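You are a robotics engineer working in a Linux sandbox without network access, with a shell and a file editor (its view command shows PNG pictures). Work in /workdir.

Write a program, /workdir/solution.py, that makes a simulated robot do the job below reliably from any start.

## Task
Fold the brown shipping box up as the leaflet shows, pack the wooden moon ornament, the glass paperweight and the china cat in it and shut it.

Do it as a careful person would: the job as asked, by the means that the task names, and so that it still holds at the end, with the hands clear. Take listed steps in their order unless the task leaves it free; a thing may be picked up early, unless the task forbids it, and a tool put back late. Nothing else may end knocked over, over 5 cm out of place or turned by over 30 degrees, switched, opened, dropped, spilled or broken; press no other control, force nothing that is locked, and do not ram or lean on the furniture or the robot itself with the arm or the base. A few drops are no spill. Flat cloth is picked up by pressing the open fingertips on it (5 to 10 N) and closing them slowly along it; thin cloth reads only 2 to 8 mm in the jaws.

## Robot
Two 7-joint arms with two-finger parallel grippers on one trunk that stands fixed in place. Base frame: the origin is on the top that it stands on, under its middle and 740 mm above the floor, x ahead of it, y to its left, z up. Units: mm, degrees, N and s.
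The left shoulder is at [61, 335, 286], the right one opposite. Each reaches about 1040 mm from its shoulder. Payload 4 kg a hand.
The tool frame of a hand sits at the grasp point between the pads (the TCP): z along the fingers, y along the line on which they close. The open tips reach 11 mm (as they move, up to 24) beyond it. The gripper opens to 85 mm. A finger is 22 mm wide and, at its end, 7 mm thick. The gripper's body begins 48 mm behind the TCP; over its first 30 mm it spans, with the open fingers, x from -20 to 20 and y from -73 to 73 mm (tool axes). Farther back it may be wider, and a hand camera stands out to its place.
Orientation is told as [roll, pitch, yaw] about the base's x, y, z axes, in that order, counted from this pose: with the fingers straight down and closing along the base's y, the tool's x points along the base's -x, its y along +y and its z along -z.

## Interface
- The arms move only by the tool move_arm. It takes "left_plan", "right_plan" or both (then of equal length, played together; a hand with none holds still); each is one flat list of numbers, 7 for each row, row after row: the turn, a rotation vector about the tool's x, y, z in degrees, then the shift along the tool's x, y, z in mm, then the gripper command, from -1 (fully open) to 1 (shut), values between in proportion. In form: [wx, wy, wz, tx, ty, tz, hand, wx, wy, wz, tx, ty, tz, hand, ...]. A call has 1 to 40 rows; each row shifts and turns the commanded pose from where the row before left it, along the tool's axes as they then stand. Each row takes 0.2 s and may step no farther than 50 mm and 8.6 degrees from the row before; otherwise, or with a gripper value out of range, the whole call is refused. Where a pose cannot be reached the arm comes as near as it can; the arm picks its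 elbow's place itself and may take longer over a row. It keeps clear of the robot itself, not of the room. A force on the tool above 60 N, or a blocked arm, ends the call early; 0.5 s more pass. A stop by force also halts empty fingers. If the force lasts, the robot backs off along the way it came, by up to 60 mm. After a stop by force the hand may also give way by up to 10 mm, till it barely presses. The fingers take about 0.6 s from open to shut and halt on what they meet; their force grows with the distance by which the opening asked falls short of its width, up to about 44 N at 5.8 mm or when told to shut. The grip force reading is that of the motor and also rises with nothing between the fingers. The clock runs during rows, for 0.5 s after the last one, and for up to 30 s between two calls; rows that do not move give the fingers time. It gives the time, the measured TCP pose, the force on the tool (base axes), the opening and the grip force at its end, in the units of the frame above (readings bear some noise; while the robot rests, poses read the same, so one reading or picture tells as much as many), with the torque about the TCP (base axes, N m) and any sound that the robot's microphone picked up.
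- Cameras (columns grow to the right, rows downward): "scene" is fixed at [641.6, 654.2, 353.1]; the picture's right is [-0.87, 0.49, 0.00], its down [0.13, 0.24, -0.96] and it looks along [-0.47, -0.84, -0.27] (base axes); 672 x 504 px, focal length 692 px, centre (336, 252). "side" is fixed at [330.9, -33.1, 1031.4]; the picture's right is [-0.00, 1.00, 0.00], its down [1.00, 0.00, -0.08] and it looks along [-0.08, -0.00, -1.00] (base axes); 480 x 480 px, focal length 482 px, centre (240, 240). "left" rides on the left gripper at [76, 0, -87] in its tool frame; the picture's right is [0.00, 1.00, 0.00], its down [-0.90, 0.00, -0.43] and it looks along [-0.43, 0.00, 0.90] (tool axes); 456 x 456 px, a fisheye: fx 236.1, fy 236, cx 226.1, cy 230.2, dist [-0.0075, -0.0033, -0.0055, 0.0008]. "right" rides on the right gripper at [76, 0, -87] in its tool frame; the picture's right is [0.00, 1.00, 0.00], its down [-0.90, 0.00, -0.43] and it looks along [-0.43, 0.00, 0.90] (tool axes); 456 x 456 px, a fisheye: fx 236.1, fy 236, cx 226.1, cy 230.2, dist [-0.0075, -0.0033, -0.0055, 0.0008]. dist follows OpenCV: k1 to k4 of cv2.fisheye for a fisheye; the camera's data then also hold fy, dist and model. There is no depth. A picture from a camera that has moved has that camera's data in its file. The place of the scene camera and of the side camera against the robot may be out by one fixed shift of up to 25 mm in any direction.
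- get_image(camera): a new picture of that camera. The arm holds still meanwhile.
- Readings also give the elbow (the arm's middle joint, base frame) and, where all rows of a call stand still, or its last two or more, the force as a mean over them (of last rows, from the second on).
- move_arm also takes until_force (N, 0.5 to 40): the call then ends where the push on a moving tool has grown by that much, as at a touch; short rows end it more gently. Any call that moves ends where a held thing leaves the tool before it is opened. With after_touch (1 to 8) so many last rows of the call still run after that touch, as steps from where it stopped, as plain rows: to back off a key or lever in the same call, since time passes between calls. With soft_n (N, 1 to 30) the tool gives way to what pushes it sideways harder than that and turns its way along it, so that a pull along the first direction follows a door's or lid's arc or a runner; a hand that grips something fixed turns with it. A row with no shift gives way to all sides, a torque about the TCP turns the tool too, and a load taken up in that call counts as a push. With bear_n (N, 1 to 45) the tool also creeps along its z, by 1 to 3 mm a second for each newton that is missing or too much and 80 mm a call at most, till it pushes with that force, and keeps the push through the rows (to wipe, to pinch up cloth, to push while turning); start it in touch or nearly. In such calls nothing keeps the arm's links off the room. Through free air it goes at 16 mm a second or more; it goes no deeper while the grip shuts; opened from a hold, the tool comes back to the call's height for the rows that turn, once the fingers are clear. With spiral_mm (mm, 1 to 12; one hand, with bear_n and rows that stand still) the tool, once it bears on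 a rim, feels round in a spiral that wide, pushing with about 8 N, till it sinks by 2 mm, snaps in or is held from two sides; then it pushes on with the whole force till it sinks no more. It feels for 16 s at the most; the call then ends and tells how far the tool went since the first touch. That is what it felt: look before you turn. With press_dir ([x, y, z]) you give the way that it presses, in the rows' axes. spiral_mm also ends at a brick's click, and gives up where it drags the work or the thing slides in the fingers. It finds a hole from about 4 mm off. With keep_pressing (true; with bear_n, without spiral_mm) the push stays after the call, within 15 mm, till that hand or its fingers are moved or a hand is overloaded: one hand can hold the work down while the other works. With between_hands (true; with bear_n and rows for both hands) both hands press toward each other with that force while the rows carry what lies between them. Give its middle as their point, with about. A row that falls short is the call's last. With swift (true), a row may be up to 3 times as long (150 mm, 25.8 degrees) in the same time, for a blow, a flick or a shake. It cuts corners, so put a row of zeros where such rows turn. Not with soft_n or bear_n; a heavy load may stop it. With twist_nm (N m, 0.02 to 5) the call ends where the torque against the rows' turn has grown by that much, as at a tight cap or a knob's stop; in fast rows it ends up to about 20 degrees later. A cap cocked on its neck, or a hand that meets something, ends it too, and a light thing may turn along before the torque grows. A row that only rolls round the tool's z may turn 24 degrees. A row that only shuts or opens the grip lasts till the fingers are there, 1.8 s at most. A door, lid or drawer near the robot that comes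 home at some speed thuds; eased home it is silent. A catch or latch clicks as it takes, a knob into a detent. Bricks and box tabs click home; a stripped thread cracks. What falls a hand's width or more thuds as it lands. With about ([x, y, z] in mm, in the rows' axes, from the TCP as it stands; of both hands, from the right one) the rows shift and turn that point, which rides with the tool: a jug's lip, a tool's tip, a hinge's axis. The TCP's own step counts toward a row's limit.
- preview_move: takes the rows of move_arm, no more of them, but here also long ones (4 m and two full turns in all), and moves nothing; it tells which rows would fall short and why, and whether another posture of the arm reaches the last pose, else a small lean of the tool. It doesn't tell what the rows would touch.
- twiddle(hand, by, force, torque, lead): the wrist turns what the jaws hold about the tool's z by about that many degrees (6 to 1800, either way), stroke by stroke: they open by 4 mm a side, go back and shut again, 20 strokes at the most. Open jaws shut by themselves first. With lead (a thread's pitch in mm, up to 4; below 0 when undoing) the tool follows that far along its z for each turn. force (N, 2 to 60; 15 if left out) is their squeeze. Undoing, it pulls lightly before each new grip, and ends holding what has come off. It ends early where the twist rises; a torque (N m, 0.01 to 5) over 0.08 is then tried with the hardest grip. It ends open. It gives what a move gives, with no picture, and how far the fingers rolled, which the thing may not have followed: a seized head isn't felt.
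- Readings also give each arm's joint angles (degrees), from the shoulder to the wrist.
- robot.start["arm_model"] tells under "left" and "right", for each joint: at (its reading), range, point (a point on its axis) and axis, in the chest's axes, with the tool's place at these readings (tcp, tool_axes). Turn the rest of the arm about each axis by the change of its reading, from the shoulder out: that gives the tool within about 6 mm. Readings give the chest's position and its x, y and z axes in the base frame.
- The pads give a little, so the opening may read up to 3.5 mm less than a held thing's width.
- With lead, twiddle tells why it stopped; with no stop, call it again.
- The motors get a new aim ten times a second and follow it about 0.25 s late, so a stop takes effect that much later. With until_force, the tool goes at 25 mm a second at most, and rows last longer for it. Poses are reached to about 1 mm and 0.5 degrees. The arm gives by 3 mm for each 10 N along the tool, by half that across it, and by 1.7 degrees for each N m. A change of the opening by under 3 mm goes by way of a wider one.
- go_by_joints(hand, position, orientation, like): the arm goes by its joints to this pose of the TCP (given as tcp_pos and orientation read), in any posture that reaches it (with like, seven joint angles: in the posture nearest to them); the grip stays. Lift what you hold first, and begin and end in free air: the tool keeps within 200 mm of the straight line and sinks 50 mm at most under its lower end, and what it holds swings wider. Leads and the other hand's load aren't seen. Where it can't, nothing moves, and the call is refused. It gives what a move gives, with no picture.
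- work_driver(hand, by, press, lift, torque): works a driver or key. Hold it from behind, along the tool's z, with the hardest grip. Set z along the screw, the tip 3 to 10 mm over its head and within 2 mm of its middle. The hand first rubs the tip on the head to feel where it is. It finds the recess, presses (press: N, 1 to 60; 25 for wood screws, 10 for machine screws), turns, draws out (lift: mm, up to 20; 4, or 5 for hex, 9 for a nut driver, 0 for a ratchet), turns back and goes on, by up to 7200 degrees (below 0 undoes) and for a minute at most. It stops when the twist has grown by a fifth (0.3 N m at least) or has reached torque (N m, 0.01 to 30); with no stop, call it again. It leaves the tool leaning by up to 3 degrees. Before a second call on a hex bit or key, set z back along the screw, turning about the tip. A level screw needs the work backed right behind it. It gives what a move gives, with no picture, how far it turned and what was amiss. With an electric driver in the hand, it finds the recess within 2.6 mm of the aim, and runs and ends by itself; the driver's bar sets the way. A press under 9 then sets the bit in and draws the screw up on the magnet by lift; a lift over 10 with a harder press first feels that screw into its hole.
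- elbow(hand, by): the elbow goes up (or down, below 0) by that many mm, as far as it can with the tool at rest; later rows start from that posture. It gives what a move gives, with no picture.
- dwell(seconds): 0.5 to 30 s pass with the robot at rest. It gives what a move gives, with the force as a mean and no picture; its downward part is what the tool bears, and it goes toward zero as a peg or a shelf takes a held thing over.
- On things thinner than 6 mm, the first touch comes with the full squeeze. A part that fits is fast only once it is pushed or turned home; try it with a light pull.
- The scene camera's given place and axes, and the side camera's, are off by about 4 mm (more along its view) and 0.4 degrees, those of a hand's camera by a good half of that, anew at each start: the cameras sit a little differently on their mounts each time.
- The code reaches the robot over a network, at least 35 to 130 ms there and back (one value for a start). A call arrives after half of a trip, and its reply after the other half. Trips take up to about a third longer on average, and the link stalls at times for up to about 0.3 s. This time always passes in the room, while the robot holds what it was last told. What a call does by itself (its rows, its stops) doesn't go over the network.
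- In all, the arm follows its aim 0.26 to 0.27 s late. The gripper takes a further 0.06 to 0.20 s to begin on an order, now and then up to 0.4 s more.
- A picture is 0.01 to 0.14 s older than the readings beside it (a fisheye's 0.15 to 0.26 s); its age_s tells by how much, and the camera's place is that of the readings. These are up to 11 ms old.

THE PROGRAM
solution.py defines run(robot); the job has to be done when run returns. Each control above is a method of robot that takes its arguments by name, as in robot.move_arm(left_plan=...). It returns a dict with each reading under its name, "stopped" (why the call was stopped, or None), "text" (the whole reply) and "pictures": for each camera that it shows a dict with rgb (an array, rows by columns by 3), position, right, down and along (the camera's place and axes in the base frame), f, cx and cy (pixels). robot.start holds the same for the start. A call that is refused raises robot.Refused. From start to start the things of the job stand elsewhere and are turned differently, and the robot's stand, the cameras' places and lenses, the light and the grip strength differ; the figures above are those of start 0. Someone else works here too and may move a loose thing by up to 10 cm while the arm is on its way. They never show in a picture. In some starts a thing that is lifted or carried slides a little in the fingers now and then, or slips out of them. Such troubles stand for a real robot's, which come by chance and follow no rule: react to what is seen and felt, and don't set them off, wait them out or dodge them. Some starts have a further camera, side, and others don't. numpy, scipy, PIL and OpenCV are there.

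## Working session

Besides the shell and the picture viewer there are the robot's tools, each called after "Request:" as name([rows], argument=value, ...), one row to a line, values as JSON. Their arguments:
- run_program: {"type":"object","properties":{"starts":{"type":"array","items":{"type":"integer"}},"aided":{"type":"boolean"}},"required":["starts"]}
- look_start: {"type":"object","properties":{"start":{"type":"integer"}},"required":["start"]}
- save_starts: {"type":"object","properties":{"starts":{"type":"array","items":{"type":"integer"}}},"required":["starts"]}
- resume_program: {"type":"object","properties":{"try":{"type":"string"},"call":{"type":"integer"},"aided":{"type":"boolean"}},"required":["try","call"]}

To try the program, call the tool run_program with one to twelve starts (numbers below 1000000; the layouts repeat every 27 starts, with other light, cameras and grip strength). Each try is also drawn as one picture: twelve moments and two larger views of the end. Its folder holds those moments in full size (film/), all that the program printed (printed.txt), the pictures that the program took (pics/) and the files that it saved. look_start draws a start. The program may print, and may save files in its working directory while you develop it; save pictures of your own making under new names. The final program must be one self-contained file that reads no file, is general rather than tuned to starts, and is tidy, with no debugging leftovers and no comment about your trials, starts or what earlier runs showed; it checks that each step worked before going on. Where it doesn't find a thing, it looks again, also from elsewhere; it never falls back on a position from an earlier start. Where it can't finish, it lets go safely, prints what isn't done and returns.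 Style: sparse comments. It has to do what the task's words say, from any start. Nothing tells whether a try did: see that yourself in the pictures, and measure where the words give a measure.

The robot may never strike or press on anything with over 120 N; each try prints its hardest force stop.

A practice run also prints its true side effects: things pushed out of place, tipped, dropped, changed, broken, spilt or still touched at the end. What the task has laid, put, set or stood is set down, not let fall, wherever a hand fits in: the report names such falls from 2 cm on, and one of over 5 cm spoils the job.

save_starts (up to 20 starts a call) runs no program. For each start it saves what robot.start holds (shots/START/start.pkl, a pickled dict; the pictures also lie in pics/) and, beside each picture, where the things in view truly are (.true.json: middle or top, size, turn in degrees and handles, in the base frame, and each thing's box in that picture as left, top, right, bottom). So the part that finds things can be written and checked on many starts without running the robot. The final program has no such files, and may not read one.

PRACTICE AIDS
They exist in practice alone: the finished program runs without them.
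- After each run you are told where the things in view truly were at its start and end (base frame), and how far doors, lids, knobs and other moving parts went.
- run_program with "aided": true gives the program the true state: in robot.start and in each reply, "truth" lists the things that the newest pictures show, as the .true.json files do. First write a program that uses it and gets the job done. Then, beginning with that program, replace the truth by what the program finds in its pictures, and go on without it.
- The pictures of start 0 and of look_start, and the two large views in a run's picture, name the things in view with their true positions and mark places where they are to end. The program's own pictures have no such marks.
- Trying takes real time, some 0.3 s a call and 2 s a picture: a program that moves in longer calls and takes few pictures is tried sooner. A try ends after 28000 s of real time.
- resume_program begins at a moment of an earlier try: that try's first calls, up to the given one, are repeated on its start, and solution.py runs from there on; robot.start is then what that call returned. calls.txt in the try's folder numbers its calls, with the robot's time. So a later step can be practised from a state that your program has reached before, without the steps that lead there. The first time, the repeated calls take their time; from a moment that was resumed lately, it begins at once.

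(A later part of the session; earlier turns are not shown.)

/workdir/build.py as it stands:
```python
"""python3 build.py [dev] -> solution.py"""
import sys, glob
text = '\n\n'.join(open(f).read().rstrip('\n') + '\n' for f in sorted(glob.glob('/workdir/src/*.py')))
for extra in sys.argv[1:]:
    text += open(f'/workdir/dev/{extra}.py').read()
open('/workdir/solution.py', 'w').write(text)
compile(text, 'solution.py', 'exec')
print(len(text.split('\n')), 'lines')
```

```bash
cd /workdir && ls && wc -l src/*.py && ls runs | tail -20 && cat last.sh lg.sh res.sh
```

```text
build.py
dev
last.sh
layouts.png
lg.sh
m1.png
m2.png
mont.py
pics
res.sh
runs
shots
solution.py
src
start0
xl.sh
xp.sh
   145 src/a_base.py
   174 src/b_model.py
   216 src/c_sight.py
   158 src/d_room.py
   130 src/e_robot.py
   332 src/f_plan.py
   787 src/g_steps.py
   373 src/h_job.py
  2315 total
070_start74
070_start77
071_start54
072_start54
073_start58
073_start59
073_start60
073_start62
073_start73
073_start77
074_start58
075_start58
075_start61
075_start63
075_start64
075_start65
075_start66
075_start67
075_start73
075_start77
# usage: last.sh [n] [pattern to drop]
cd /workdir; date; for d in $(ls -d runs/* | tail -${1:-1}); do echo $d; grep -v -E "${2:-locate|choose}" $d/log.txt | sed -E 's/ \[[^]]*\] TRUE/ TRUE/; s/plan=\{score=[^ ]* //; s/ (RS|LS|RFE|LFE|RBE|LBE)=(8[3-9]|9[0-3])//g; s/(folding|creasing) the //' | cut -c1-170 | tail -${3:-70}; done
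# usage: lg.sh RUN FROM TO [drop pattern] [width]
cd /workdir; awk -v a=$2 -v b=$3 '{n=substr($1,2)+0; if (n>=a && n<=b) print}' runs/$1*/log.txt | grep -v "every row" | grep -v -E "${4:-locate|choose}" | sed -E 's/plan=\{score=[^ ]* //; s/ (RS|LS|RFE|LFE|RBE|LBE)=(8[4-9]|9[0-3])//g; s/(folding|creasing) the //' | sed -E "s/(left|right) hand (would fall short|out of reach, approached as far as the arm can): row [0-9, ]+/\1/; s/ \(1 is at the shoulder\)//; s/another posture of the arm reaches the last pose/other/" | cut -c1-${5:-190}
# usage: res.sh RUN CALL NGROUPS [experiment file]
cd /workdir; python3 build.py patch resume $4 >/dev/null; echo "RESUME = ('$1', $2, $3)" >> solution.py
```

```bash
cd /workdir && cat src/a_base.py src/b_model.py
```

```text
"""Folds a mailer box up from its flat blank, packs three ornaments in it and shuts it.

Units: mm, degrees, N, s. A pose is (TCP position, tool axes). The box's own frame has its
origin under the middle of its floor, with the lid toward +y.
"""
import re
from collections import Counter
from contextlib import suppress
from functools import cached_property
from itertools import product
from types import SimpleNamespace

import cv2
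import numpy as np
from scipy import ndimage
from scipy.sparse.csgraph import connected_components, dijkstra
from scipy.spatial import cKDTree
from scipy.spatial.transform import Rotation

X, Y, UP = np.eye(3)
TIP = 23.8 * UP
OPEN_TIP = 10.5 * UP
WIDE = 85


class Trouble(Exception):
    """A step can't go on."""


# Geometry

def vec(*values):
    return np.array(values, float)


def dot(a, b):
    return np.einsum('...i,...i', a, b)


def norm(v):
    return np.sqrt(dot(v, v))


def unit(v):
    return v / np.maximum(norm(v), 1e-9)[..., None]


def sind(angle):
    return np.sin(np.radians(angle))


def cosd(angle):
    return np.cos(np.radians(angle))


def wrap(angle):
    return (angle + 180) % 360 - 180


def bearing(v):
    return np.degrees(np.arctan2(v[..., 1], v[..., 0]))


def toward(angle, length=1):
    return vec(cosd(angle), sind(angle)) * length


def rotation(vectors):
    return Rotation.from_rotvec(np.radians(vectors).reshape(-1, 3)).as_matrix().reshape(*vectors.shape, 3)


def turn(axis, angle):
    return rotation(np.multiply.outer(angle, axis))


def twist(a, b):
    """The rotation vector from axes a to axes b, in a."""
    return Rotation.from_matrix(a.T @ b).as_rotvec(degrees=True)


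def down(yaw, lean=(0, 0)):
    """Tool axes with the fingers down, the camera toward yaw and the wrist leaning toward lean."""
    return rotation(np.asarray(lean, float) @ [Y, -X]) @ turn(UP, yaw) * (1, -1, -1)


def yaw_and_lean(axes):
    back = -axes[:, 2]
    lean = unit(back[:2]) * np.degrees(np.arctan2(norm(back[:2]), back[2]))
    return bearing(rotation(lean @ [-Y, X]) @ axes[:, 0]), lean


def reach_to(point, yaw, lean=(0, 0), edge=(0, 0), end=TIP):
    """The pose that puts the fingers' end, or the spot `edge` beside its middle, at a point."""
    axes = down(yaw, lean)
    return vec(*point) - axes @ (end + down(yaw).T @ vec(*edge, 0)), axes


def tip_of(pose):
    return pose[0] + pose[1] @ TIP


def shifted(pose, by):
    return pose[0] + by, pose[1]


def raised_to(pose, height):
    return shifted(pose, UP * max(0, height - tip_of(pose)[2]))


def stacked(poses):
    return np.array([p for p, _ in poses]), np.array([axes for _, axes in poses])


def between(start, poses, step=45, spin=8):
    """Poses at short steps along straight lines of the fingertips."""
    path = []
    for pose in poses:
        a, b, change = tip_of(start), tip_of(pose), twist(start[1], pose[1])
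        count = int(max(norm(b - a) / step, norm(change) / spin) + .999) or 1
        for k in np.arange(1, count + 1) / count:
            axes = start[1] @ rotation(change * k)
            path.append((a + (b - a) * k - axes @ TIP, axes))
        start = pose
    return path


class Frame:
    """An upright frame on the table."""

    def __init__(self, x, y, yaw):
        self.place, self.origin, self.yaw, self.axes = vec(x, y, yaw), vec(x, y, 0), yaw, turn(UP, yaw)

    def point(self, p):
        return self.origin + np.asarray(p, float) @ self.axes.T

    def local(self, p):
        return (p - self.origin) @ self.axes

    def pose(self, pose):
        return self.point(pose[0]), self.axes @ pose[1]

    def inner(self, x, y, yaw):
        return Frame(*self.point([x, y, 0])[:2], self.yaw + yaw)


# The box

def both_sides(half):
    return half + [(-x, y) for x, y in reversed(half)]


def cut_pattern():
    """Each panel's parent, a point of its crease, its outward direction and its flat outline."""
    panels = {
        'floor': (None, (0, 0), (0, 1), both_sides([(99, -76.5), (99, 76.5)])),
        'front': ('floor', (0, -76.5), (0, -1), both_sides([(100.5, -121.5), (100.5, -76.5)])),
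        'rim': ('front', (0, -121.5), (0, -1), both_sides([(98, -128.2), (98, -121.5)])),
        'inner': ('rim', (0, -128.2), (0, -1), both_sides([(38, -171), (40, -174), (68, -174), (71, -171), (94, -171), (96, -128.2)])),
        'back': ('floor', (0, 76.5), (0, 1), both_sides([(100.5, 76.5), (100.5, 121.5)])),
        'lid': ('back', (0, 121.5), (0, 1), both_sides([(95.5, 121.5), (95.5, 264.6)])),
        'flap': ('lid', (0, 264.6), (0, 1), both_sides([(91, 264.6), (78.2, 302.7)])),
    }
    for s, tag in ((1, '+'), (-1, '-')):
        for name, parent, crease, outward, outline in (
                ('side', 'floor', (99, 0), (1, 0), [(99, -74.5), (144.5, -74.5), (144.5, 74.5), (99, 74.5)]),
                ('front ear', 'side' + tag, (0, -73.5), (0, -1),
                 [(102, -73.5), (102, -131.3), (132, -131.3), (142.7, -112), (142.7, -73.5)]),
                ('back ear', 'side' + tag, (0, 73.2), (0, 1),
                 [(102, 73.2), (142.6, 73.2), (142.6, 108), (132, 126.5), (102, 126.5)]),
                ('wing', 'lid', (94.6, 0), (1, 0),
                 [(94.6, 127), (108.5, 136), (122.5, 151.5), (131.7, 170), (131.7, 245.3), (94.6, 259.5)])):
            panels[name + tag] = (parent, (s * crease[0], crease[1]), (s * outward[0], outward[1]),
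                                  [(s * x, y) for x, y in outline])
    return panels


def along_outline(outline, spacing):
    """Evenly spread points of an outline at half the card's thickness, and the directions there."""
    points, tangents = [], []
    corners = [vec(x, y, 1.5) for x, y in outline]
    for a, b in zip(corners, corners[1:] + corners[:1]):
        count = max(1, round(norm(b - a) / spacing))
        points += [a + (b - a) * (k + .5) / count for k in range(count)]
        tangents += [unit(b - a)] * count
    return np.array(points), np.array(tangents)


def closed_outline(outline, spacing):
    corners = [vec(x, y, 1.5) for x, y in outline]
    return np.vstack([np.linspace(a, b, int(norm(b - a) / spacing) + 1, endpoint=False)
                      for a, b in zip(corners, corners[1:] + corners[:1])])


PANELS = cut_pattern()
EDGES = {name: along_outline(panel[3], 7) for name, panel in PANELS.items()}
OUTLINES = {name: closed_outline(panel[3], 16) for name, panel in PANELS.items()}


class Box(Frame):
    """The box's place and the angles of its creases (0 is flat)."""

    def __init__(self, x, y, yaw, angles=None):
        super().__init__(x, y, yaw)
        self.angles = dict.fromkeys(PANELS, 0.) | (angles or {})

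    def folded(self, angles):
        return Box(*self.place, self.angles | angles)

    def moved(self, place):
        return Box(*place, self.angles)

    def panels(self):
        """For each panel, the turn and shift that take it from the flat blank to where it is."""
        placed = {None: (self.axes, self.origin)}
        for name, (parent, crease, outward, _) in PANELS.items():
            axes, origin = placed[parent]
            fold, pivot = turn(np.cross(vec(*outward, 0), UP), self.angles[name]), vec(*crease, 1.5)
            placed[name] = axes @ fold, origin + axes @ (pivot - fold @ pivot)
        del placed[None]
        return placed

    def outlines(self):
        return {name: OUTLINES[name] @ axes.T + origin for name, (axes, origin) in self.panels().items()}

    def patches(self):
        """For each panel, points on its edges and its face."""
        return [np.vstack([outline, (2 * outline[::2] + outline.mean(0)) / 3, (outline[::4] + 2 * outline.mean(0)) / 3])
                for outline in self.outlines().values()]

    def cloud(self):
        return np.vstack(self.patches())

    def raised(self):
        points = self.cloud()
        return points[points[:, 2] > 8]


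# The robot, as spheres

UPPER_ARM, FOREARM, WRIST = 420.8, 314.4, 309.5
SHOULDERS = {1: vec(60, 330, 286), -1: vec(60, -330, 286)}
ARM_RADII = vec(48, 48, 50, 54, 52, 52, 52)


def hand_spheres(gap):
    """Rows of x, y, z and radius in the tool frame, up to the wrist."""
    k = gap / WIDE
    finger = [(0, gap / 2 + 3 * k, 14 - 13 * k, 11), (0, 3 + 47 * k, -4 - 14 * k, 13),
              (0, 14 + 36 * k, -30 - 10 * k, 21), (0, 36 + 14 * k, -63, 23), (55, 25, -160, 26)]
    middle = [(0, 0, -74, 30), (0, 0, -110, 43), (0, 0, -150, 46), (80, 0, -90, 26),
              (0, 0, -200, 48), (0, 0, -255, 50), (0, 0, -WRIST, 54)]
    return np.array(finger + [(x, -y, z, r) for x, y, z, r in finger] + middle)


def hand_at(p, axes, gap):
    spheres = hand_spheres(gap)
    return np.swapaxes(p[..., None] + np.tensordot(axes, spheres[:, :3], (-1, -1)), -1, -2), spheres[:, 3]


def arm_at(side, p, axes, gap, elbow=None):
    """An arm's sphere centres and radii, and how far it is from its joints' ends, in about mm."""
    shoulder, along = SHOULDERS[side], axes[..., 2]
    wrist = p - WRIST * along
    span, out = norm(wrist - shoulder), unit(wrist - shoulder)
    across = unit(np.cross(UP, out))
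    if elbow is None:
        c = np.clip((UPPER_ARM ** 2 + span ** 2 - FOREARM ** 2) / (2 * UPPER_ARM * span), -1, 1)[..., None]
        elbow = shoulder + UPPER_ARM * (c * out + np.sqrt(1 - c * c) * np.cross(out, across))
    forearm = unit(wrist - elbow)
    bend_axis = np.cross(forearm, along)
    bend_axis = unit(bend_axis * np.sign(dot(bend_axis, across) + 1e-9)[..., None])
    roll = np.degrees(np.arccos(np.clip(-dot(bend_axis, axes[..., 1]), -1, 1)))
    bend = np.degrees(np.arccos(np.clip(dot(forearm, along), -1, 1)))
    slack = np.min([span - 244, 715 - span, 158 - roll, 2 * (115 - bend), 8 + bend * .7], axis=0)
    links = [wrist + (elbow - wrist) * k for k in (.25, .5, .75, 1)]
    links += [elbow + (shoulder - elbow) * k for k in (.22, .45, .7)]
    centres, radii = hand_at(p, axes, gap)
    return np.concatenate([centres, np.stack(links, -2)], -2), np.r_[radii, ARM_RADII], slack


def elbow_of(centres):
    return centres[..., -4, :]


def upright_posture(side, pose):
    """The joint angles for a pose with the elbow at its highest."""
    def angle(a, b, about):
        return np.degrees(np.arctan2(np.cross(a, b) @ about, a @ b))

    along, elbow = pose[1][:, 2], elbow_of(arm_at(side, *pose, 0)[0])
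    wrist = pose[0] - WRIST * along
    upper, fore, heading = unit(elbow - SHOULDERS[side]), unit(wrist - elbow), bearing(wrist - SHOULDERS[side])
    across = vec(*toward(heading + 90), 0)
    hinge = unit(np.cross(fore, along) * np.sign(np.cross(fore, along) @ across))
    return vec(-side * heading, angle(UP, upper, across), 0, angle(upper, fore, across),
               side * angle(across, hinge, fore), angle(fore, along, hinge), side * angle(hinge, -pose[1][:, 1], along))


def trunk_spheres():
    spheres = [(0, 0, z, 47) for z in (0, 25, 55)] + [(x, 0, 106, 28) for x in range(-90, 51, 20)]
    spheres += [(-.12 * (z - 100), 0, z, 30) for z in range(130, 720, 30)]
    for x, y, _ in SHOULDERS.values():
        spheres += [(x, y, z, 49 if z < 220 else 66) for z in range(0, 301, 25)]
    return np.array(spheres, float)


TRUNK = trunk_spheres()


def apart(a, a_radii, b, b_radii):
    """The least gap between two sets of spheres."""
    a, b = np.float32(a), np.float32(b)
    squares = a @ np.swapaxes(-2 * b, -1, -2) + (dot(a, a) + 1)[..., :, None] + dot(b, b)[..., None, :]
    return (np.sqrt(squares) - np.float32(a_radii[:, None] + b_radii)).min((-1, -2))


def arms_apart(a, a_radii, b, b_radii):
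    """The gap between two arms, less the berth that the robot gives their links."""
    return apart(a, a_radii + 9 * (a_radii > 47), b, b_radii + 9 * (b_radii > 47))
```

```bash
cd /workdir && cat src/c_sight.py src/d_room.py src/e_robot.py
```

```text
# Seeing

MOUNT_SPREAD = vec(2.5, 2.5, 3, .005, .005, .005, .01)


class Camera:
    """What is learnt about a hand camera: its true mount and lens scale, the table's colour and the card's redness."""

    def __init__(self):
        self.mount = np.zeros(7)
        self.table, self.card = np.zeros(2), .13


class View:
    """A hand camera's picture as log colour ratios, with a mask of what isn't the robot itself."""

    def __init__(self, picture, camera, spheres):
        self.camera, self.lens, self.place = camera, picture, np.array(picture['position'], float)
        self.axes = np.array([picture[key] for key in ('right', 'down', 'along')], float)
        self.rgb = cv2.GaussianBlur(picture['rgb'].astype(np.float32), (0, 0), .8)
        logs = np.log(self.rgb + 4)
        self.colour = logs[..., :2] - logs[..., 1:]
        self.clear = self.without_robot(spheres)

    def without_robot(self, spheres):
        height, width = self.rgb.shape[:2]
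        u, v = np.meshgrid(np.arange(0, width, 2) - self.lens['cx'], np.arange(0, height, 2) - self.lens['cy'])
        angle, around = np.hypot(u, v) / self.lens['f'], np.arctan2(v, u)
        rays = np.dstack([np.sin(angle) * np.cos(around), np.sin(angle) * np.sin(around), np.cos(angle)]) @ self.axes
        offsets = spheres[:, :3] - self.place
        cones = np.sqrt(np.maximum(1 - (spheres[:, 3] / norm(offsets)) ** 2, 0))
        hidden = cv2.resize((rays @ unit(offsets).T > cones).any(2).astype(np.uint8), (width, height))
        light = self.rgb.max(2)
        patches = ndimage.label(light < min(62, .42 * np.percentile(light, 80)))[0]
        rim = np.unique(np.r_[patches[0], patches[-1], patches[:, 0], patches[:, -1]])
        hidden |= ndimage.binary_fill_holes(np.isin(patches, rim[rim > 0]) & (np.arange(height) > height / 2)[:, None])
        hidden |= np.isin(patches, rim[rim > 0])
        return cv2.dilate(hidden, np.ones((7, 7), np.uint8)) == 0

    def project(self, points, mount=None):
        mount = self.camera.mount if mount is None else mount
        q = (points - self.place) @ self.axes.T - mount[:3]
        q = q + np.cross(mount[3:6], q)
        radius = norm(q[..., :2]) + 1e-9
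        angle = np.minimum(np.arctan2(radius, q[..., 2]), 1.5)
        bent = angle * np.polyval([*self.lens['dist'][::-1], 1], angle ** 2) * (1 + mount[6])
        scale = vec(self.lens['f'], self.lens['fy'])
        return q[..., :2] * (bent / radius)[..., None] * scale + (self.lens['cx'] - .5, self.lens['cy'] - .5)

    @staticmethod
    def sample(image, pixels, order=0):
        return ndimage.map_coordinates(image.astype(np.float32), [pixels[..., 1], pixels[..., 0]], order=order)

    def fill(self, shapes):
        mask = np.zeros(self.clear.shape, np.uint8)
        for pixels in shapes:
            cv2.fillPoly(mask, [np.round(pixels * 16).astype(np.int32)], 1, shift=4)
        return mask

    def silhouette(self, box):
        return self.fill(self.project(outline) for outline in box.outlines().values())

    def tints(self, blur=0):
        """How much redder and how much yellower than the table each pixel is."""
        colour = cv2.GaussianBlur(self.colour, (0, 0), blur) if blur else self.colour
        return np.moveaxis(colour - self.camera.table, 2, 0)

    def card(self):
        red, yellow = self.tints()
        return (red > .055) & (red < .26) & (yellow > .045)

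    @cached_property
    def evidence(self):
        """For each pixel, how it speaks for card being there, and for a cut edge being there."""
        sharpness = ndimage.gaussian_gradient_magnitude(np.log(self.rgb.mean(2) + 4), 1.2)
        redness = self.tints()[0] / self.camera.card
        return self.clear * np.clip(6 * (redness - .72), -1, 1), self.clear * np.minimum(sharpness * 60 - 1, 3)

    def agreement(self, box):
        """How many pixels speak for the box having this shape."""
        edges = np.zeros(self.clear.shape, np.uint8)
        for outline in box.outlines().values():
            pixels = np.round(self.project(outline)).astype(np.int32)
            raised = np.minimum(outline[:, 2], np.roll(outline[:, 2], 1)) > 9
            cv2.polylines(edges, np.stack([pixels, np.roll(pixels, 1, 0)], 1)[raised], False, 1, 3)
        return (self.silhouette(box) * self.evidence[0] + edges * self.evidence[1]).sum()

    def bare_table(self):
        red, yellow = self.tints(1.5)
        smooth = ndimage.gaussian_gradient_magnitude(np.log(self.rgb.mean(2) + 4), 1.2) < .018
        return (np.abs(red) < .045) & (yellow - 1.2 * red > -.034) & (yellow < .13) & smooth


def plan_view(views, masks, points):
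    """For each point, the number of views that show it in their mask and the number that show it at all."""
    hits, seen = np.zeros((2, *points.shape[:-1]))
    for view, mask in zip(views, masks):
        found = view.sample(view.clear * (1 + mask), view.project(points))
        hits += found == 2
        seen += found > 0
    return hits, seen


def table_grid(cell, z):
    xs, ys = np.arange(-250, 700, cell), np.arange(-1000, 1001, cell)
    return np.stack(np.broadcast_arrays(xs[:, None], ys[None, :], float(z)), -1)


def find_box(views, shape, yaws=range(0, 360, 3)):
    """Where the box's plan matches the card-coloured part of the table best, and how well."""
    cell, half = 5, 70
    grid = table_grid(cell, 3)
    hits, seen = plan_view(views, [view.card() for view in views], grid)
    card = np.pad((2 * hits - seen) / np.maximum(seen, 1), half).astype(np.float32)
    best = (-1, None)
    for yaw in yaws:
        plan = np.zeros((2 * half + 1,) * 2, np.uint8)
        for outline in shape.moved((0, 0, yaw)).outlines().values():
            cv2.fillPoly(plan, [np.round(outline[:, 1::-1] / cell + half).astype(np.int32)], 1)
        pattern = 2. * plan - cv2.dilate(plan, np.ones((9, 9), np.uint8))
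        match = cv2.matchTemplate(card, pattern.astype(np.float32), cv2.TM_CCORR) / np.abs(pattern).sum()
        i, j = np.unravel_index(match.argmax(), match.shape)
        if match[i, j] > best[0]:
            best = (match[i, j], shape.moved((*grid[i, j, :2], yaw)))
    return best


def edge_points(box):
    """All edge points of the box, the directions of the edges there and the panels' normals."""
    parts = [(EDGES[name][0] @ axes.T + origin, EDGES[name][1] @ axes.T, np.tile(axes[:, 2], (len(EDGES[name][0]), 1)))
             for name, (axes, origin) in box.panels().items()]
    return [np.vstack(part) for part in zip(*parts)]


def match_edges(view, box, reach):
    """Pairs points of the box's expected silhouette with the nearest true ends of the card."""
    points, tangents, faces = edge_points(box)
    pixels, shape = view.project(points), view.silhouette(box)
    normals = unit(view.project(points + tangents) - pixels)[:, ::-1] * (1, -1)
    ahead, behind = (sum(view.sample(shape, pixels + s * k * normals) for k in (2.5, 4.5)) for s in (1, -1))
    normals *= np.where(ahead > behind, -1, 1)[:, None]
    face = np.sign(dot(view.project(points + faces) - pixels, normals)) * 1.5
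    pixels = view.project(points + face[:, None] * faces)
    offsets = np.arange(-reach - 3, reach + 3.1, .5)
    line = pixels[:, None] + offsets[:, None] * normals[:, None]
    red, clear = view.sample(view.tints()[0], line, 1), view.sample(view.clear, line)
    inside, outside = red[:, :-12], red[:, 12:]
    valid = (clear[:, :-12] * clear[:, 12:] > 0) & (inside > .055) & (inside < .26) & (outside < .055)
    drop = ndimage.uniform_filter1d(red[:, 3:-9] - red[:, 9:-3], 3, axis=1)
    best = (valid * drop * (1 - .4 * np.abs(offsets[6:-6]) / reach)).argmax(1)
    rows = np.arange(len(best))
    near = np.clip(best[:, None] + np.arange(-4, 5), 0, drop.shape[1] - 1)
    weights = np.maximum(drop[rows[:, None], near] - .4 * drop[rows, best, None], 1e-9)
    found = dot(weights, offsets[6:-6][near]) / weights.sum(1)
    expected = (np.abs(ahead - behind) == 2) & (clear[:, len(offsets) // 2 - 6::12][:, :2].min(1) > 0)
    use = np.flatnonzero(expected & valid[rows, best] & (drop[rows, best] > .03))
    return SimpleNamespace(use=use, face=face[use, None], normals=normals[use], expected=expected.sum(),
                           targets=(pixels + found[:, None] * normals)[use])


def fit_box(views, box, loose, calibrate=False, reaches=(22, 14, 8, 5, 4, 4)):
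    """Fits the box's place, the creases in loose (name: spread) and, if asked, the cameras' mounts.

    Returns the box and the share of its expected silhouette that was found where the fit puts it.
    """
    cameras = list({id(view.camera): view.camera for view in views}.values()) if calibrate else []
    split = 3 + len(loose)
    prior = np.r_[box.place, [box.angles[name] for name in loose], np.zeros(7 * len(cameras))]
    spread = np.r_[30, 30, 10, list(loose.values()), np.tile(MOUNT_SPREAD, len(cameras))]
    state = np.concatenate([prior[:split]] + [camera.mount for camera in cameras])

    def box_of(values):
        return Box(*values[:3], box.angles | dict(zip(loose, values[3:split])))

    def misses(values):
        points, _, faces = edge_points(box_of(values))
        mounts = {id(camera): values[split + 7 * k:][:7] for k, camera in enumerate(cameras)}
        return np.concatenate([
            dot(view.project(points[m.use] + m.face * faces[m.use], mounts.get(id(view.camera))) - m.targets, m.normals)
            for view, m in zip(views, matches)])

    for reach in reaches:
        matches = [match_edges(view, box_of(state), reach) for view in views]
        miss = misses(state)
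        slopes = np.stack([(misses(state + step) - miss) * 100 for step in np.diag(spread) / 100], 1)
        change = np.zeros(len(state))
        for _ in range(4):
            weighted = slopes.T * (.1 / (1 + ((miss + slopes @ change) / (reach / 4)) ** 2))
            change = -np.linalg.solve(weighted @ slopes + np.eye(len(state)), weighted @ miss + (state - prior) / spread)
        state = state + change * spread
        for k, camera in enumerate(cameras):
            camera.mount = state[split + 7 * k:][:7]
    found = (np.abs(misses(state)) < 2).sum()
    return box_of(state), found / max(60, sum(m.expected for m in matches))


def learn_colours(views, box=None):
    """Takes the colours from the box and beside it or, lacking one, the table's from the pictures at large."""
    for camera in {view.camera for view in views}:
        table, card = [], [np.zeros((0, 2))]
        for view in (view for view in views if view.camera is camera):
            region, colour = view.clear, cv2.GaussianBlur(view.colour, (0, 0), 1.5)
            if box:
                shape = view.silhouette(box)
                near, far = (cv2.dilate(shape, np.ones((size, size), np.uint8)) for size in (9, 41))
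                card.append(colour[region & (shape > 0)])
                region = region & (far > near)
            table.append(colour[region])
        table, card = np.vstack(table), np.vstack(card)
        if box:
            beige = table[:, 1] - 1.2 * table[:, 0]
            table = table[beige > np.percentile(beige, 80) - .025]
        if len(table) > 200:
            camera.table = np.median(table, 0) + (0, 0 if box else .03)
        if len(card) > 200:
            camera.card = np.clip(np.median(card[:, 0]) - camera.table[0], .09, .17)
# The ornaments

def rounded(length, width, rings):
    return np.array([(*toward(angle, size) * (length / 2, width / 2), z) for z, size in rings for angle in range(0, 360, 20)])


def ornaments():
    """Their hulls, the turns after which they look alike, their spots in the box and their tints against the table's."""
    keys = 'name', 'width', 'hull', 'turns', 'slot', 'tinted'
    return [SimpleNamespace(**dict(zip(keys, values)), place=None, packed=False) for values in (
        ('wooden moon ornament', 48, vec(*product((-24, 24), (-24, 24), (0, 28))), 90, (-56, -14),
         lambda red, yellow: (red > .26) & (red < 1.2) & (yellow > .1) & (yellow < .9)),
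        ('glass paperweight', 48, rounded(48, 48, ((0, 1), (10, 1), (22, .8), (30, .35))), 10, (56, -14),
         lambda red, yellow: (red > -.7) & (red < -.02) & (yellow < -.2)),
        ('china cat', 40, rounded(55, 40, ((0, .75), (12, 1), (22, .7), (27, .3))), 180, (0, 32),
         lambda red, yellow: (red > .06) & (red < .24) & (red - yellow > .055) & (yellow > -.08)))]


def disc(radius):
    reach = np.arange(-int(radius), int(radius) + 1)
    return (np.hypot(*np.meshgrid(reach, reach)) <= radius).astype(np.uint8)


def coloured_like(view, ornament):
    return cv2.morphologyEx(ornament.tinted(*view.tints(1)).astype(np.uint8), cv2.MORPH_OPEN, disc(1.5))


def find_ornament(views, ornament, box, allowed=None):
    """The lone patch that is most like the ornament in colour and size: how like, and where it is."""
    cell = 4
    grid = table_grid(cell, 16)
    hits, seen = plan_view(views, [coloured_like(view, ornament) for view in views], grid)
    plain, _ = plan_view(views, [view.bare_table() | (view.silhouette(box) > 0) for view in views], grid)

    def share(count, inner, outer):
        window = disc(outer / cell).astype(np.float32)
        if inner:
            window -= np.pad(disc(inner / cell), int(outer / cell) - int(inner / cell))
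        total, whole = (cv2.filter2D(a.astype(np.float32), -1, window) for a in (count, seen))
        return total / np.maximum(whole, .8 * window.sum())

    score = share(hits, 0, ornament.width / 2) * (.5 + .5 * share(plain, 44, 60)) - share(hits, 36, 48)
    if allowed:
        score[~allowed(grid)] = 0
    i, j = np.unravel_index(score.argmax(), score.shape)
    return score[i, j], Frame(*grid[i, j, :2], 0)


def fit_ornament(views, ornament, place):
    """Refines an ornament's place and turn by its outline. Also returns the share of it that shows its colour."""
    masks = [coloured_like(view, ornament) * view.clear for view in views]

    def overlap(state):
        hull = Frame(*state).point(ornament.hull)
        shapes = [view.fill([cv2.convexHull(view.project(hull).astype(np.float32))[:, 0]]) * view.clear for view in views]
        inside, area = sum(np.count_nonzero(a & b) for a, b in zip(shapes, masks)), sum(map(np.count_nonzero, shapes))
        return inside - .4 * area, inside / max(area, 100)

    state = vec(*place.origin[:2], place.yaw)
    for size in (8, 4, 2, 2, 1, 1):
        state = max((state + vec(x, y, 0) * size for x, y in product((0, -1, 1), repeat=2)), key=overlap)
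        turns = range(0, ornament.turns, 10) if size > 2 else (0, -2 * size, 2 * size)
        state = max((state + vec(0, 0, angle) for angle in turns), key=overlap)
    return overlap(state)[1], Frame(*state[:2], state[2] % ornament.turns)


# The room

def open_ground(view, box):
    """Where a picture shows the table or the flat blank, in patches too large to be gaps in print."""
    blank = cv2.dilate(view.silhouette(box), disc(6))
    patches = ndimage.label(cv2.morphologyEx(view.bare_table().astype(np.uint8) | blank, cv2.MORPH_OPEN, disc(4)))[0]
    return (patches > 0) & (np.bincount(patches.ravel())[patches] > 2500)


class Field:
    """Distances on a grid, laid out so that OpenCV can look up any points."""

    def __init__(self, values, corner, cell):
        self.size, self.corner, self.cell = values.shape, corner.tolist(), cell
        self.sheet = np.float32(np.stack([values[:, :-1], np.diff(values, axis=1)], -1).swapaxes(0, 1).reshape(-1, self.size[2], 2))

    def __call__(self, points):
        rows = np.float32(points).reshape(-1, *points.shape[-2:])
        x, y, z = (np.clip((rows[..., k] - self.corner[k]) / self.cell, 0, self.size[k] - 1.01) for k in range(3))
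        found = cv2.remap(self.sheet, z, np.floor(y) * self.size[0] + x, cv2.INTER_LINEAR)
        return (found[..., 0] + found[..., 1] * (y - np.floor(y))).reshape(points.shape[:-1])


class Room:
    """Where the table ends, and how far any point is from the things on it and from the robot's trunk.

    Until it is mapped, all the room counts as filled to the height of the tallest things.
    """
    CELL, TALLEST, REACH = 10, 270, 500

    def __init__(self):
        self.ground = table_grid(self.CELL, 0)
        self.axes = np.ix_(self.ground[:, 0, 0], self.ground[0, :, 1], np.arange(0., 700, self.CELL))
        self.trunk = self.distances(TRUNK)
        self.things = np.broadcast_to(self.axes[2] - self.TALLEST, self.trunk.shape)
        self.rear = self.front = 0
        self.set_loose([])

    def distances(self, spheres):
        field = np.full([axis.size for axis in self.axes], 999, np.float32)
        for *centre, radius in spheres:
            squares = [np.float32(axis - c) ** 2 for axis, c in zip(self.axes, centre)]
            np.minimum(field, np.sqrt(sum(squares)) - np.float32(radius), field)
        return field

    def set_loose(self, spots):
        things = np.minimum(self.things, self.distances([(x, y, 8, 34) for x, y, _ in spots]))
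        self.from_things, self.distance = (Field(values, self.ground[0, 0], self.CELL) for values in (things, np.minimum(things, self.trunk)))

    def map(self, views, box, spots):
        """Whatever isn't bare table is a thing, as tall as no picture disproves."""
        masks = [open_ground(view, box) for view in views]
        hits, seen = plan_view(views, masks, self.ground)
        bare = (hits > 0) & (hits >= .4 * seen)
        feet = [(vec(20, 0), 105), (vec(-60, 0), 80)] + [(shoulder, 105) for shoulder in SHOULDERS.values()]
        for place, radius in [(spot, 60) for spot in spots] + feet:
            bare |= norm(self.ground[..., :2] - place[:2]) < radius
        specks = ndimage.label(~bare)[0]
        bare |= np.bincount(specks.ravel())[specks] < 14
        patches = ndimage.label(cv2.morphologyEx(bare.astype(np.uint8), cv2.MORPH_OPEN, disc(2)))[0]
        bare = patches == np.bincount(patches[patches > 0]).argmax()
        xs, ys, zs = (axis.ravel() for axis in self.axes)
        rears, fronts = (np.where(bare, sign * xs[:, None], 0).max(0)[np.abs(ys) < 380] for sign in (-1, 1))
        self.rear = -np.median(rears)
        self.front = max(np.median(fronts), np.percentile(fronts, 80) - 30) + self.CELL / 2
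        wall_ahead = self.front > self.REACH

        inland = (xs < self.front - 35) & ((xs > self.rear + 35) | ~wall_ahead)
        blocked, levels = ~bare & inland[:, None], zs[zs <= self.TALLEST]
        clear, _ = plan_view(views, masks, self.ground[blocked][:, None] + levels[:, None] * UP)
        solid, top = np.full((2, *bare.shape), -1.)
        solid[blocked] = np.where(clear.cumsum(1) <= (clear[:, :1] > 0), levels, 0).max(1)
        top[blocked] = np.where(clear == 0, levels, 0).max(1)
        heights = np.maximum(solid, ndimage.grey_opening(top, 7))
        heights[:, ~bare.any(0)] = np.inf
        if wall_ahead:
            heights[xs > self.front + self.CELL] = np.inf
        self.things = ndimage.distance_transform_edt(zs > heights[..., None]).astype(np.float32) * self.CELL
        # The elbows pick their own place, so they need more room from the walls.
        self.things -= np.float32(np.interp(zs, (450, 600), (0, 30)))
        self.set_loose(spots)

    def on_table(self, x):
        """How far this is from the table's nearer edge."""
        return np.minimum(self.front - x, x - self.rear)

    def margin(self, side, p, axes, gap):
        """How much room an arm has at these poses, and its spheres there."""
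        centres, radii, slack = arm_at(side, p, axes, gap)
        gaps = self.distance(centres) - radii
        gaps[..., -4] -= norm((elbow_of(centres) - SHOULDERS[side])[..., :2]) / 10
        return np.minimum(gaps[..., :-1].min(-1), slack), centres, radii
# Moving and feeling

def shortfalls(reply):
    """The rows that a reply says fall short, and by how much (a degree counts as 2 mm)."""
    found = re.findall(r'row (\d+):.*?short by ([\d.]+) mm and ([\d.]+) degrees', reply['text'])
    return [(int(row), max(float(mm), 2 * float(degrees))) for row, mm, degrees in found]


class Arm:
    """One arm's readings, and the pose and opening that it was last told."""

    def __init__(self, name, side, reply):
        self.name, self.side, self.camera = name, side, Camera()
        self.read(reply)
        self.aim, self.opening = self.pose, min(self.gap, WIDE)
        self.pressing = self.carrying = False

    def read(self, reply):
        def reading(key):
            return np.array(reply[f'{self.name}_{key}'], float)

        axes = Rotation.from_euler('xyz', reading('orientation'), degrees=True).as_matrix() * (-1, 1, -1)
        self.pose, self.elbow, self.gap = (reading('tcp_pos'), axes), reading('elbow'), float(reading('finger_gap'))
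        self.joints = reading('joint angles')
        self.force = reading('mean force' if f'{self.name}_mean force' in reply else 'contact_force')

    @property
    def lag(self):
        return self.pose[0] - self.aim[0]

    def spheres(self):
        return arm_at(self.side, *self.pose, self.gap, self.elbow)[:2]

    def rows(self, path):
        rows = []
        for (p, axes), (q, turned) in zip([self.aim] + path, path):
            rows += [*twist(axes, turned), *(axes.T @ (q - p)), 1 - 2 * self.opening / WIDE]
        return [float(value) for value in rows]


class Hands:
    """The robot's controls, in terms of poses in the base frame."""

    def __init__(self, robot):
        self.robot, self.clicks = robot, 0
        self.arms = {1: Arm('left', 1, robot.start), -1: Arm('right', -1, robot.start)}

    def call(self, control, **arguments):
        try:
            reply = getattr(self.robot, control)(**arguments)
        except self.robot.Refused as refusal:
            raise Trouble(f'a call was refused ({refusal})') from refusal
        if 'left_tcp_pos' in reply:
            for arm in self.arms.values():
                arm.read(reply)
        self.clicks += sum(line.count('click') for line in reply['text'].split('\n') if line.startswith('heard'))
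        return reply

    def play(self, paths, rest=2, **options):
        """Plays the arms' paths together. Returns whether a touch that was asked for ended them."""
        count = max(map(len, paths.values())) + rest
        paths = {arm: path + path[-1:] * (count - len(path)) for arm, path in paths.items()}
        reply = self.call('move_arm', **{arm.name + '_plan': arm.rows(path[:40]) for arm, path in paths.items()}, **options)
        stop, short = reply['stopped'], shortfalls(reply)
        for arm, path in paths.items():
            arm.aim = arm.pose if stop or short else path[:40][-1]
        if stop and 'changed by as much' in stop:
            return True
        if stop and ('held thing left' not in stop or any(arm.carrying for arm in paths)):
            raise Trouble(stop)
        if any(miss > 12 for _, miss in short):
            raise Trouble('a pose was out of reach')
        done = int(re.search(r'row (\d+)', stop)[1]) if stop else min((row for row, _ in short), default=40)
        return done < count and self.play({arm: between(arm.aim, path[done:]) for arm, path in paths.items()}, 0, **options)

    def move(self, arm, *poses, step=45, spin=8, **options):
        return self.play({arm: between(arm.aim, poses, step, spin)}, **options)

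    def dwell(self, seconds):
        self.call('dwell', seconds=seconds)

    def grip(self, arm, opening):
        arm.opening = opening
        self.play({arm: [arm.aim]}, rest=3)

    def touch(self, arm, pose, above=9, below=7, force=3):
        """Lowers the hand onto what is expected at pose. Returns how far above that it touched."""
        self.move(arm, shifted(pose, (above + 14) * UP), shifted(pose, above * UP), step=30, rest=1)
        if not self.move(arm, shifted(pose, -below * UP), step=3, until_force=force):
            raise Trouble('the hand felt nothing where it should have')
        return arm.pose[0][2] - pose[0][2]

    def press(self, arm, force, path=None):
        """Bears down, along a path if one is given, and keeps the push."""
        arm.pressing = True
        self.play({arm: path or [arm.aim] * 2}, bear_n=force, keep_pressing=True,
                  press_dir=[float(value) for value in -arm.aim[1][2]])

    def lift(self, arm, height, aside=0):
        if arm.pressing:
            self.move(arm, shifted(arm.aim, 40 * UP), step=20)
            arm.aim, arm.pressing = arm.pose, False
        if tip_of(arm.aim)[2] < height - 1:
            self.move(arm, shifted(raised_to(arm.aim, height), aside), step=35)

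    def reaches(self, paths):
        """Whether the robot's own check lets the arms follow these paths."""
        count = max(map(len, paths.values()))
        picks = np.linspace(0, count - 1, min(count, 40)).round().astype(int)
        plans = {arm.name + '_plan': arm.rows([path[min(k, len(path) - 1)] for k in picks]) for arm, path in paths.items()}
        return all(miss < 8 for _, miss in shortfalls(self.call('preview_move', **plans)))

    def raise_elbow(self, arm):
        """The elbow swings aside as the arm travels, but the plans count on it being at its highest."""
        p, axes = arm.aim
        if not arm.pressing and tip_of(arm.aim)[2] > 55 and (
                norm(elbow_of(arm_at(arm.side, p, axes, 0)[0]) - arm.elbow) > 22 or abs(arm.joints[2]) > 15):
            with suppress(Trouble):
                self.call('go_by_joints', hand=arm.name, position=p.tolist(), like=upright_posture(arm.side, arm.aim).tolist(),
                          orientation=Rotation.from_matrix(axes * (-1, 1, -1)).as_euler('xyz', degrees=True).tolist())
            if norm(arm.lag) + norm(twist(arm.pose[1], axes)) > 6:
                arm.aim = arm.pose

    def look(self, *arms):
        views = []
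        for arm in arms or self.arms.values():
            picture = self.call('get_image', camera=arm.name)['pictures'][arm.name]
            own, other = (np.column_stack(self.arms[side].spheres()) for side in (arm.side, -arm.side))
            views.append(View(picture, arm.camera, np.vstack([TRUNK, other, own[[0, 5, -3, -2, -1]]])))
        return views
```

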